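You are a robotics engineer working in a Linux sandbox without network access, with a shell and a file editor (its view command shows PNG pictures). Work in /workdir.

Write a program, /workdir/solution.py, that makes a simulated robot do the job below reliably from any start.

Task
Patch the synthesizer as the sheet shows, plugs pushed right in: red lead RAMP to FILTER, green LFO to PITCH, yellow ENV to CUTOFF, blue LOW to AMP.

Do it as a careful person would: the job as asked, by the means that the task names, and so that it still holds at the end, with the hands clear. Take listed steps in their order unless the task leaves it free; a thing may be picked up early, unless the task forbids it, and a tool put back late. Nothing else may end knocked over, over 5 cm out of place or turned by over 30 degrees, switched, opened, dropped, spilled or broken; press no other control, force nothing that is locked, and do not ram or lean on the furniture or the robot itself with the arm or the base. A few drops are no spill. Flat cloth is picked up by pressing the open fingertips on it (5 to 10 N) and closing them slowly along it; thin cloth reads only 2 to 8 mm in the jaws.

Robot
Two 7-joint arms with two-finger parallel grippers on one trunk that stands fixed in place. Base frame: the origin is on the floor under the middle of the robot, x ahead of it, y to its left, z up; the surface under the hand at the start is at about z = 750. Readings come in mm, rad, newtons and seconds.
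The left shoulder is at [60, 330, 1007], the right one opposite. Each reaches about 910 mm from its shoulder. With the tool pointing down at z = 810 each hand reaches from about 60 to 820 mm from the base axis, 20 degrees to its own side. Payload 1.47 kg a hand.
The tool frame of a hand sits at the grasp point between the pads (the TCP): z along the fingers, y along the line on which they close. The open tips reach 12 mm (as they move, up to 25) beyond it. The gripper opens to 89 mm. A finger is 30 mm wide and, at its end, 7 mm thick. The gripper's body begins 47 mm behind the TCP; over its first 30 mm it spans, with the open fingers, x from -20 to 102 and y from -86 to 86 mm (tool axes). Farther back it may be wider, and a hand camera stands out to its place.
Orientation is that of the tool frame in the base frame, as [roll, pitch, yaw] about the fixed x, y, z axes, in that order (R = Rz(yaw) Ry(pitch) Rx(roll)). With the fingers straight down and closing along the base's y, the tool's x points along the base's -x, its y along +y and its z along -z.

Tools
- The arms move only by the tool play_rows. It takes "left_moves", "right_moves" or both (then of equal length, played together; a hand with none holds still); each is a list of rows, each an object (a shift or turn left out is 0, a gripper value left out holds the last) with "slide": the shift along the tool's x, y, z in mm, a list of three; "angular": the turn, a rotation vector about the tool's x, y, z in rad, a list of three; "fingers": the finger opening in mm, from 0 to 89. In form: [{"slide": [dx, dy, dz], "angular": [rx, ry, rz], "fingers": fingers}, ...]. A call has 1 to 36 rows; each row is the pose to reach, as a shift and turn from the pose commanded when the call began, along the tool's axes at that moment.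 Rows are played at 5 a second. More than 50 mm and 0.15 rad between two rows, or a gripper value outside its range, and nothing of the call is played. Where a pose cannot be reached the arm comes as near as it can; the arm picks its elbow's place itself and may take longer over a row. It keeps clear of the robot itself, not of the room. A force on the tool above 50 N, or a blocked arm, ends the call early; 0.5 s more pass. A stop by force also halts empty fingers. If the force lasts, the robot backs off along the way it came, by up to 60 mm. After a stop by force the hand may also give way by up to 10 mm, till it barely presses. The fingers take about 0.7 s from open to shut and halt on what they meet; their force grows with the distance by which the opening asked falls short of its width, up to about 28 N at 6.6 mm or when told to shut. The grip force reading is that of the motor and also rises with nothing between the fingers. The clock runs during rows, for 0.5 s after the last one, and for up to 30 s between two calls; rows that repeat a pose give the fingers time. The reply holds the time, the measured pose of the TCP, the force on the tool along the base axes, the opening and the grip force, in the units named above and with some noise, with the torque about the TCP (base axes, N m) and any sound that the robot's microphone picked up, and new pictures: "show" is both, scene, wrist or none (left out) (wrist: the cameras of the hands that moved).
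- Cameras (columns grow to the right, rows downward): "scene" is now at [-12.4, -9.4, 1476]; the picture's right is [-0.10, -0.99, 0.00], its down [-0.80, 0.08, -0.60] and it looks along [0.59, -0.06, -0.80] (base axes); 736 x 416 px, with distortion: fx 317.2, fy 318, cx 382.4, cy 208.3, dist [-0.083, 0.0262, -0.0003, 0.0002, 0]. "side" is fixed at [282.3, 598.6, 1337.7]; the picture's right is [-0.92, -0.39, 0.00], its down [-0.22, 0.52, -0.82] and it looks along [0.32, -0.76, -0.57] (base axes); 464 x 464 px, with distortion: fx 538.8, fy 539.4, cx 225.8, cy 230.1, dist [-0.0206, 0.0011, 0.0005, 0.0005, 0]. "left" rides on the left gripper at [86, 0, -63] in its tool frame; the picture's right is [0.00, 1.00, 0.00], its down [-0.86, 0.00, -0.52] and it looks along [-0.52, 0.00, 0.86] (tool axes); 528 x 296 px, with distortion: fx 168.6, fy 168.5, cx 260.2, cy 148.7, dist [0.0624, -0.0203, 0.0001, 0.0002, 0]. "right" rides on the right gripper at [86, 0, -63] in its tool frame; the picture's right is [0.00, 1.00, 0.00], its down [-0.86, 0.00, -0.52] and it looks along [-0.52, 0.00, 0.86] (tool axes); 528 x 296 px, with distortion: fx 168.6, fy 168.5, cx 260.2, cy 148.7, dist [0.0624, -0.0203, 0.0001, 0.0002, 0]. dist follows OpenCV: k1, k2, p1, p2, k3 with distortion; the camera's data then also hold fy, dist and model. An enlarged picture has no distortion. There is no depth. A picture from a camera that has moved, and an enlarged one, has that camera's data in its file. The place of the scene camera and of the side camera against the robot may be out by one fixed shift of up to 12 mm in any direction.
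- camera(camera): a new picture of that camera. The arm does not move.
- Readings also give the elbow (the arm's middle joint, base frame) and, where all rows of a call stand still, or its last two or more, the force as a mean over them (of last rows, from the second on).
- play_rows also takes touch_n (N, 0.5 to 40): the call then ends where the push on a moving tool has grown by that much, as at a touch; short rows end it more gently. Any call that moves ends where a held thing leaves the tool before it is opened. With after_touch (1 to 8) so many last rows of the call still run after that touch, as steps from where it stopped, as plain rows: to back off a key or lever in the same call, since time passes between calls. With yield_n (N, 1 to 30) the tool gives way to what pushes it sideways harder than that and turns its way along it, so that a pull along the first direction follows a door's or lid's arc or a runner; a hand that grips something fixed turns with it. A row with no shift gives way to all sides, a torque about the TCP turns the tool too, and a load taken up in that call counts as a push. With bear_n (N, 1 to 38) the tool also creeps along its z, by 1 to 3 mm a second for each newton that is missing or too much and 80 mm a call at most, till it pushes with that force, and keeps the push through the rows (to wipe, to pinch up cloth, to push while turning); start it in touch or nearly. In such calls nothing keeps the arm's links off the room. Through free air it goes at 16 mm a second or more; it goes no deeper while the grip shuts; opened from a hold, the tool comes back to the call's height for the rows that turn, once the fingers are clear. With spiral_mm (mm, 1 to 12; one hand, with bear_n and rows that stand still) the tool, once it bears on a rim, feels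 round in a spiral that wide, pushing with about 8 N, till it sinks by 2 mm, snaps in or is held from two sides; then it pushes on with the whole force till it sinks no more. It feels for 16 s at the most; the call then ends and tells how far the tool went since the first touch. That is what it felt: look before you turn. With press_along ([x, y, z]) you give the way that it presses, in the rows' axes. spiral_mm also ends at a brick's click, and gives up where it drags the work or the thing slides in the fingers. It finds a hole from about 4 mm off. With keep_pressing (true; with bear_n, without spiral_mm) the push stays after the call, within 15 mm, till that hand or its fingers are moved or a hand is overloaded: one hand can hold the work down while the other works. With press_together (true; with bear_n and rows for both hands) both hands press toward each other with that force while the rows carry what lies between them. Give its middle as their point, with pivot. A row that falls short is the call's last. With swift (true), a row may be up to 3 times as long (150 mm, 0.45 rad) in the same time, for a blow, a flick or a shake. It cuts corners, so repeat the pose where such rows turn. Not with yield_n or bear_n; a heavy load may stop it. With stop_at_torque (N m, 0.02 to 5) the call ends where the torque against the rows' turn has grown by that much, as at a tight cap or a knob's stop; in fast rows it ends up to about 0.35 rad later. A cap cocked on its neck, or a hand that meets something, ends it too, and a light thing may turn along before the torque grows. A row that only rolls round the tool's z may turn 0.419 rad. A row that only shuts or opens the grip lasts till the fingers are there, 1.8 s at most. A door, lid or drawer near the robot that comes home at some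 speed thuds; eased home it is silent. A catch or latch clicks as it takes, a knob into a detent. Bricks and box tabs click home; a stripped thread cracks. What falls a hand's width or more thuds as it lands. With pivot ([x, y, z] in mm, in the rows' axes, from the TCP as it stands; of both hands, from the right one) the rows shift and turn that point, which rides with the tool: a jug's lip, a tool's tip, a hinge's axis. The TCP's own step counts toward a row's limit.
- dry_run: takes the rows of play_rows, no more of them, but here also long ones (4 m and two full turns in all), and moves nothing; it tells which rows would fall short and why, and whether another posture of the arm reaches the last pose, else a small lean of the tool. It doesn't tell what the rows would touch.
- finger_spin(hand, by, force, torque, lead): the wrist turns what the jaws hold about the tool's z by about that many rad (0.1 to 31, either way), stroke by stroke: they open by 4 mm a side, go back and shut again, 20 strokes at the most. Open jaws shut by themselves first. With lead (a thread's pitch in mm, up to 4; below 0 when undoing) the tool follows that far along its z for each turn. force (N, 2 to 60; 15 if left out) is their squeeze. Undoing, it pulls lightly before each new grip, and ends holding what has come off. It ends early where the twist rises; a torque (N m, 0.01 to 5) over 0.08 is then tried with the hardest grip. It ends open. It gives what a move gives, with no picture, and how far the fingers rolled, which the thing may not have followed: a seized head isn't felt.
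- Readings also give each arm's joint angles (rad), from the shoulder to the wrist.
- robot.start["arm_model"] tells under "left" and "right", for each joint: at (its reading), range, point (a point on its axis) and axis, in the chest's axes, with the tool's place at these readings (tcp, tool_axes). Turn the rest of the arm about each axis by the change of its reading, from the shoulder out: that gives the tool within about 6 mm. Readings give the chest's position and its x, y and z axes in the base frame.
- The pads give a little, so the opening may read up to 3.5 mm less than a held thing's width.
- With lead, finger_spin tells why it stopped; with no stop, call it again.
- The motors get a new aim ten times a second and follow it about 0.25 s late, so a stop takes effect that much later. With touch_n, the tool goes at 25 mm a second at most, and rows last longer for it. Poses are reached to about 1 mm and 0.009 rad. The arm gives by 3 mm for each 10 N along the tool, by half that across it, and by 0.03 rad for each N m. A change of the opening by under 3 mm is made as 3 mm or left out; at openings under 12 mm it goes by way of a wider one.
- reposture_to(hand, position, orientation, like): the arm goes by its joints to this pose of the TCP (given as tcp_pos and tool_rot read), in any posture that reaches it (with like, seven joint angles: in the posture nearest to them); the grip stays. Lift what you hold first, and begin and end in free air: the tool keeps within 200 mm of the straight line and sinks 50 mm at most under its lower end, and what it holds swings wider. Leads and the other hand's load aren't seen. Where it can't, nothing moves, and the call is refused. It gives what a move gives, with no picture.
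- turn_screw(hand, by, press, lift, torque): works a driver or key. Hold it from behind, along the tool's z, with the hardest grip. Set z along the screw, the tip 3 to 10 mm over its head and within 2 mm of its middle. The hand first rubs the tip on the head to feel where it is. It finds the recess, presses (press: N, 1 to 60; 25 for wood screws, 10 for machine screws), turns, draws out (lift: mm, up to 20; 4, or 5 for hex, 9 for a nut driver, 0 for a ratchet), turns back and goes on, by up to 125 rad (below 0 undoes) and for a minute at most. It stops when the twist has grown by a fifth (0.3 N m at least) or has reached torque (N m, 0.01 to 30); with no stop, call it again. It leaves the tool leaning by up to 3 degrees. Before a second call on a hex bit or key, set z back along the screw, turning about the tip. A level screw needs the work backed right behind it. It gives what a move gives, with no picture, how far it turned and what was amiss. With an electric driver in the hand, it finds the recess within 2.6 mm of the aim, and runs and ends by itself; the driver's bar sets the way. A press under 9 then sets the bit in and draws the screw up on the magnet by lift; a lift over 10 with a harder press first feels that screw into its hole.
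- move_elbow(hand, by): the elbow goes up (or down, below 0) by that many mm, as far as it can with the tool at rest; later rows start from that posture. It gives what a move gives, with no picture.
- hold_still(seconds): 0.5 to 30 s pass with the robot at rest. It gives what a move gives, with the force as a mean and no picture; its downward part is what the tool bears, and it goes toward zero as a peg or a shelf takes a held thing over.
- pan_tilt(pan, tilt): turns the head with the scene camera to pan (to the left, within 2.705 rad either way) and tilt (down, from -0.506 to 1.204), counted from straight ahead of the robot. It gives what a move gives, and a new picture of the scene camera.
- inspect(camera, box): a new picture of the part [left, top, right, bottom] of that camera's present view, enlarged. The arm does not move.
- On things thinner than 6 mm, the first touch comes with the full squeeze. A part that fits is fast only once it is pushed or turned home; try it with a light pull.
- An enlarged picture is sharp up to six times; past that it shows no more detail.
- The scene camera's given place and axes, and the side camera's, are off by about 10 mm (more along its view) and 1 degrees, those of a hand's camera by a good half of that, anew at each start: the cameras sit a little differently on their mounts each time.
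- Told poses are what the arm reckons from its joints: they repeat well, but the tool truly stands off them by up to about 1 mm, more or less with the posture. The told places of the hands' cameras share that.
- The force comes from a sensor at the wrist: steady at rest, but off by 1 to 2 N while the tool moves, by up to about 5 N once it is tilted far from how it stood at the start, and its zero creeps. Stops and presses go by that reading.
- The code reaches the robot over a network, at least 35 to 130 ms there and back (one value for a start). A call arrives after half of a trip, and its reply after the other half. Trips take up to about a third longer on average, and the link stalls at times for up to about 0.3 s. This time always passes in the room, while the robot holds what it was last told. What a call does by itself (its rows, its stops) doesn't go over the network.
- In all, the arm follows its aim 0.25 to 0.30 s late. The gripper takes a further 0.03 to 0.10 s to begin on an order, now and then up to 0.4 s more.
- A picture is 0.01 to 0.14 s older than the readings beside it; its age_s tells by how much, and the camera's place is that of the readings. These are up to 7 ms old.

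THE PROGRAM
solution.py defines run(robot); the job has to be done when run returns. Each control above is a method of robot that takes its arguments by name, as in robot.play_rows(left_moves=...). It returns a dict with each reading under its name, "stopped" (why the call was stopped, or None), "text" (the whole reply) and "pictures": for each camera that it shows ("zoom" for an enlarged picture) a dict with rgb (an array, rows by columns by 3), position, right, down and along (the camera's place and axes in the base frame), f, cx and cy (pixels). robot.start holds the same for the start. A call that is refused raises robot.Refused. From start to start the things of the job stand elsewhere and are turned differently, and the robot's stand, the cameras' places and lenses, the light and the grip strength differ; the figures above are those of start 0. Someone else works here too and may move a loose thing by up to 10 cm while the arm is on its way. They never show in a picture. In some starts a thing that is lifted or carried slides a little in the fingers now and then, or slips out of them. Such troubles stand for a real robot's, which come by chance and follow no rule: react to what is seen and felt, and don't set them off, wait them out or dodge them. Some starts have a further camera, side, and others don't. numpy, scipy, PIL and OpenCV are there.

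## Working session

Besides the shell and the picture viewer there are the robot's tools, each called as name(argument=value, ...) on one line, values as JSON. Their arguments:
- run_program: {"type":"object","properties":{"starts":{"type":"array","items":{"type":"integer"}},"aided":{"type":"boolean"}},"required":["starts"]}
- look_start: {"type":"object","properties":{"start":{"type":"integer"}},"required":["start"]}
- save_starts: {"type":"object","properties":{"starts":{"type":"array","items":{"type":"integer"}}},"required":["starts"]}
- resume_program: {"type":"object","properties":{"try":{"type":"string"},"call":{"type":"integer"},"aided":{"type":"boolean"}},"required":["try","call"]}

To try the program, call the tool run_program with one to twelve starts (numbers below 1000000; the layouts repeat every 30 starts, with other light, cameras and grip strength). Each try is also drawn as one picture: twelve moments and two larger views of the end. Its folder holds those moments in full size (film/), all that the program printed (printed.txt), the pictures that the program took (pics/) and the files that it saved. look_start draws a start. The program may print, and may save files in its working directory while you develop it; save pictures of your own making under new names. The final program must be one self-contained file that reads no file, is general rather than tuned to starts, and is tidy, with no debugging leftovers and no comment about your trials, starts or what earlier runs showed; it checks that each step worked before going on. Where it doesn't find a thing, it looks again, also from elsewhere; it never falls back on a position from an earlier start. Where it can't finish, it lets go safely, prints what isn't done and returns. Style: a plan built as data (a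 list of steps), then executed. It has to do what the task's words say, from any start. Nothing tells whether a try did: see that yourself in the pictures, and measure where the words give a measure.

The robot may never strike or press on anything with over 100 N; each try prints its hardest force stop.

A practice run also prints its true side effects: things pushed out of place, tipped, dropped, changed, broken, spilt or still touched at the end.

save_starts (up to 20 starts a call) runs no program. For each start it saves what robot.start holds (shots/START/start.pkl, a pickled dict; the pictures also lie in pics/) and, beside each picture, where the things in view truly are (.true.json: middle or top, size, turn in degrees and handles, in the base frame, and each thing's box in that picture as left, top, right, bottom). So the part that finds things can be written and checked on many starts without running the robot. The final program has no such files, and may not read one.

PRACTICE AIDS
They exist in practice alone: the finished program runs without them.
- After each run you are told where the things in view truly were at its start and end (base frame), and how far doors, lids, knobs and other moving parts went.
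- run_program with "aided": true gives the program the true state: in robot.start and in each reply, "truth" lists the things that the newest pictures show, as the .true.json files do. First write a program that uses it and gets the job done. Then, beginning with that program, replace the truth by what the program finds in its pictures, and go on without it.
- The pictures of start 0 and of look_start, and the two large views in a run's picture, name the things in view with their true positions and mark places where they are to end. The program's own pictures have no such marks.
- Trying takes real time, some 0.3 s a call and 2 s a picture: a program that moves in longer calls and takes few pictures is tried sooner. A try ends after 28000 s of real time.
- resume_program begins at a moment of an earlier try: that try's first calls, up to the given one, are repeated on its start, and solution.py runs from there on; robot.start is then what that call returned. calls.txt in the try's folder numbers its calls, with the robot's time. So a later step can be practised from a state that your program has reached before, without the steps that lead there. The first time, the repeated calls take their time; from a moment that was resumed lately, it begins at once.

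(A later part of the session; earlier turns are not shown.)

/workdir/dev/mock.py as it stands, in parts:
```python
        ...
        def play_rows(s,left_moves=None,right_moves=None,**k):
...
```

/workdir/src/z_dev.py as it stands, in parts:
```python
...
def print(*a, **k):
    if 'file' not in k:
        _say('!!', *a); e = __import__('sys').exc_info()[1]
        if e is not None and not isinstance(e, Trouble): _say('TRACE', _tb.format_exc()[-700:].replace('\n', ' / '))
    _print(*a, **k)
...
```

View /workdir/tmp/m.png

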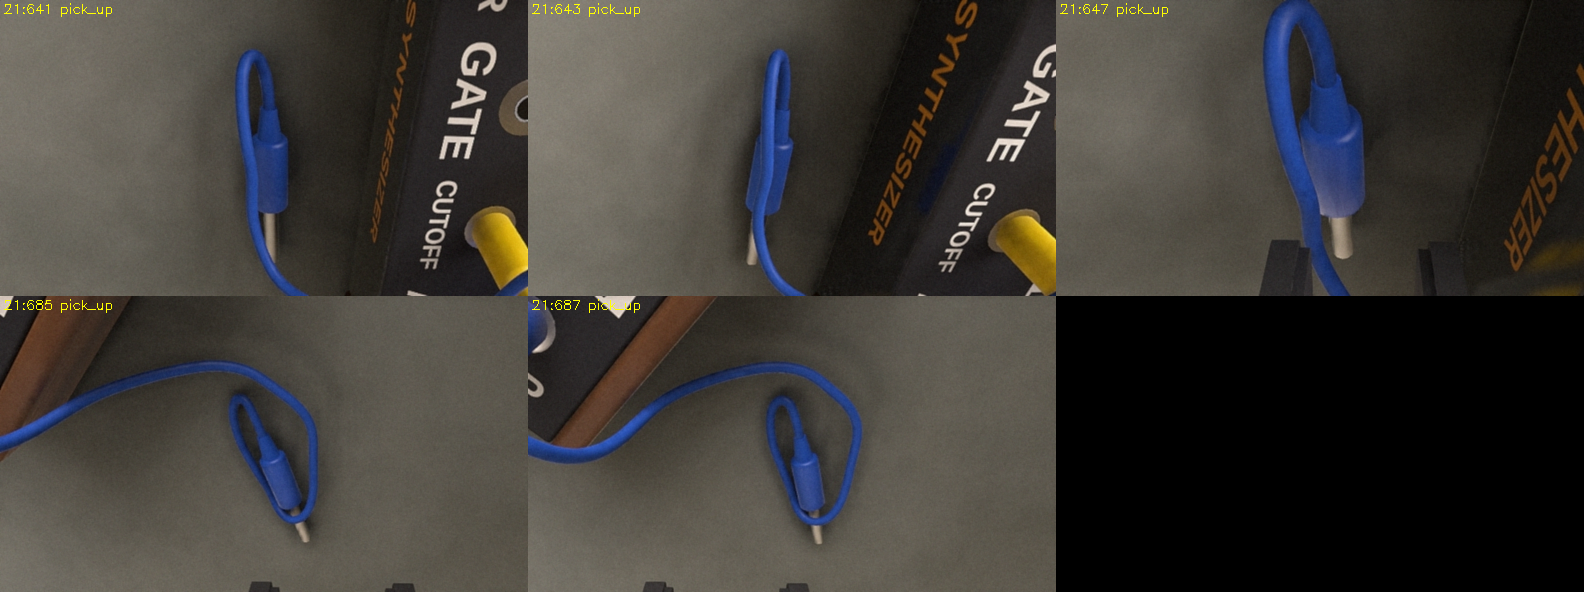

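```bash
cd /workdir; cp solution.py tmp/sol_025.py; mkdir -p tmp/src_025; cp src/*.py tmp/src_025/; cat > solution.py <<'E'
import numpy as np
from scipy.spatial.transform import Rotation as Rot
UP=np.array([0,0,1.])
def run(robot):
    now=dict(robot.start)
    def pose(): return np.array(now['left_tcp_pos']),Rot.from_euler('xyz',now['left_tool_rot']).as_matrix()
    def pics():
        robot.inspect(camera='scene',box=[200,60,560,300])
        try: robot.camera(camera='side')
        except Exception as e: pass
    def slide(goal,axes,touch=4):
        pos,rot=pose(); sh=(goal-pos)@rot; sw=Rot.from_matrix(axes@rot.T).as_rotvec()@rot
        n=int(max(np.linalg.norm(sh)/15,np.linalg.norm(sw)/0.08))+1
        rows=[{'slide':(sh*k/n).tolist(),'angular':(sw*k/n).tolist()} for k in range(1,n+1)]
        r=robot.play_rows(left_moves=rows+rows[-1:],touch_n=touch); now.update(r)
        print(r['left_tcp_pos'],r['left_wrist_force'],r['stopped'],r.get('heard'))
    def H(a,s=0): return np.array([np.cos(a)*np.cos(s),np.sin(a)*np.cos(s),np.sin(s)])
    def axes(a,t):
        x,z=H(a,t),H(a,t-np.pi/2); return np.stack([x,np.cross(z,x),z],1)
    pics(); robot.camera(camera='left')
    pos,rot=pose(); a=np.arctan2(rot[1,2],rot[0,2])
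    slide(pos+40*UP,axes(a,np.radians(45))); pics()
    slide(pos+80*UP,axes(a,np.radians(10))); pics()
    slide(pos+80*UP-80*H(a),axes(a,np.radians(10))); pics()
    slide(pos+220*UP-80*H(a),axes(a,np.radians(10))); pics()
E
```

```text
(no output)
```

resume_program(try="025_start8", call=209, aided=true)

```text
start 8: the program ran to its end; ended at 500 s after 15 calls; force stops 0; side effects: none; picture: runs/026_start8/film.png
truly, at the start (base frame, mm): red patch lead middle [724.0, 246.0, 753.0]; red plug middle [594.0, 226.0, 757.0], turned 108.0 degrees; red plug middle [607.0, 186.0, 757.0], turned 108.0 degrees; green patch lead middle [622.0, 122.0, 753.0]; green plug middle [497.0, 164.0, 757.0], turned 80.0 degrees; green plug middle [490.0, 123.0, 757.0], turned 80.0 degrees; yellow patch lead middle [675.0, -263.0, 753.0]; yellow plug middle [549.0, -242.0, 757.0], turned 91.0 degrees; yellow plug middle [550.0, -284.0, 757.0], turned 91.0 degrees; blue patch lead middle [702.0, -391.0, 753.0]; blue plug middle [626.0, -339.0, 757.0], turned 61.0 degrees; blue plug middle [605.0, -375.0, 757.0], turned 61.0 degrees; synthesizer level knob middle [590.0, -158.0, 814.0], turned to 135.0 degrees (shut 0.0, open 270.0); synthesizer decay knob middle [588.0, -102.0, 814.0], turned to 135.0 degrees (shut 0.0, open 270.0); patch synthesizer middle [531.0, -76.0, 779.0], turned -88.0 degrees; synthesizer tune knob middle [583.0, 10.0, 814.0], turned to 135.0 degrees (shut 0.0, open 270.0)
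truly, at the end (base frame, mm): red patch lead middle [531.0, -58.0, 836.0]; red plug middle [481.0, -33.0, 813.0], turned 0.0 degrees; red plug middle [527.0, 14.0, 813.0], turned 55.0 degrees; green patch lead middle [479.0, -66.0, 924.0]; green plug middle [531.0, -76.0, 813.0], turned 12.0 degrees; green plug middle [479.0, 12.0, 813.0], turned 0.0 degrees; yellow patch lead middle [675.0, -263.0, 753.0]; yellow plug middle [549.0, -242.0, 757.0], turned 91.0 degrees; yellow plug middle [550.0, -284.0, 757.0], turned 91.0 degrees; blue patch lead middle [702.0, -391.0, 753.0]; blue plug middle [626.0, -339.0, 757.0], turned 61.0 degrees; blue plug middle [605.0, -375.0, 757.0], turned 61.0 degrees; synthesizer level knob middle [590.0, -158.0, 814.0], turned to 135.0 degrees (shut 0.0, open 270.0); patch synthesizer middle [531.0, -76.0, 779.0], turned -88.0 degrees; synthesizer decay knob middle [588.0, -102.0, 814.0], turned to 135.0 degrees (shut 0.0, open 270.0); synthesizer speed knob middle [586.0, -46.0, 814.0], turned to 135.0 degrees (shut 0.0, open 270.0)
truly, parts that move: synthesizer level knob turns from 0 (shut) to 270 (open) degrees: 135 at the start, 135 to 135 on the way, 135 at the end; synthesizer decay knob turns from 0 (shut) to 270 (open) degrees: 135 at the start, 135 to 135 on the way, 135 at the end; synthesizer tune knob turns from 0 (shut) to 270 (open) degrees: 135 at the start, 135 to 135 on the way, 135 at the end; synthesizer speed knob turns from 0 (shut) to 270 (open) degrees: 135 at the start, 135 to 135 on the way, 135 at the end
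[390.8, -126.7, 965.4] [-0.7, -0.4, -0.5] None None
[390.6, -126.1, 1004.7] [-0.7, 0.0, -0.1] None None
[317.0, -155.4, 1004.3] [-0.9, 0.2, 0.1] None None
[316.5, -156.3, 1144.2] [-0.7, 0.2, -0.1] None None
```

```bash
cd /workdir; ls runs/026_start8/pics | grep png; python3 - <<'E'
import cv2,glob,numpy as np
fs=sorted(glob.glob('runs/026_start8/pics/*.png'))[-11:]
ims=[cv2.resize(cv2.imread(f),None,fx=400/cv2.imread(f).shape[0],fy=400/cv2.imread(f).shape[0]) for f in fs]
W=1800;rows=[];row=[];w=0
for im in ims:
    if w+im.shape[1]>W: rows.append(row);row=[];w=0
    row.append(im);w+=im.shape[1]
rows.append(row)
cv2.imwrite('tmp/m.png',np.vstack([np.pad(np.hstack(r),((0,0),(0,W-sum(i.shape[1] for i in r)),(0,0))) for r in rows]))
E
```

```text
252_zoom.png
253_side.png
254_left.png
256_zoom.png
257_side.png
259_zoom.png
260_side.png
263_zoom.png
264_side.png
266_zoom.png
267_side.png
```

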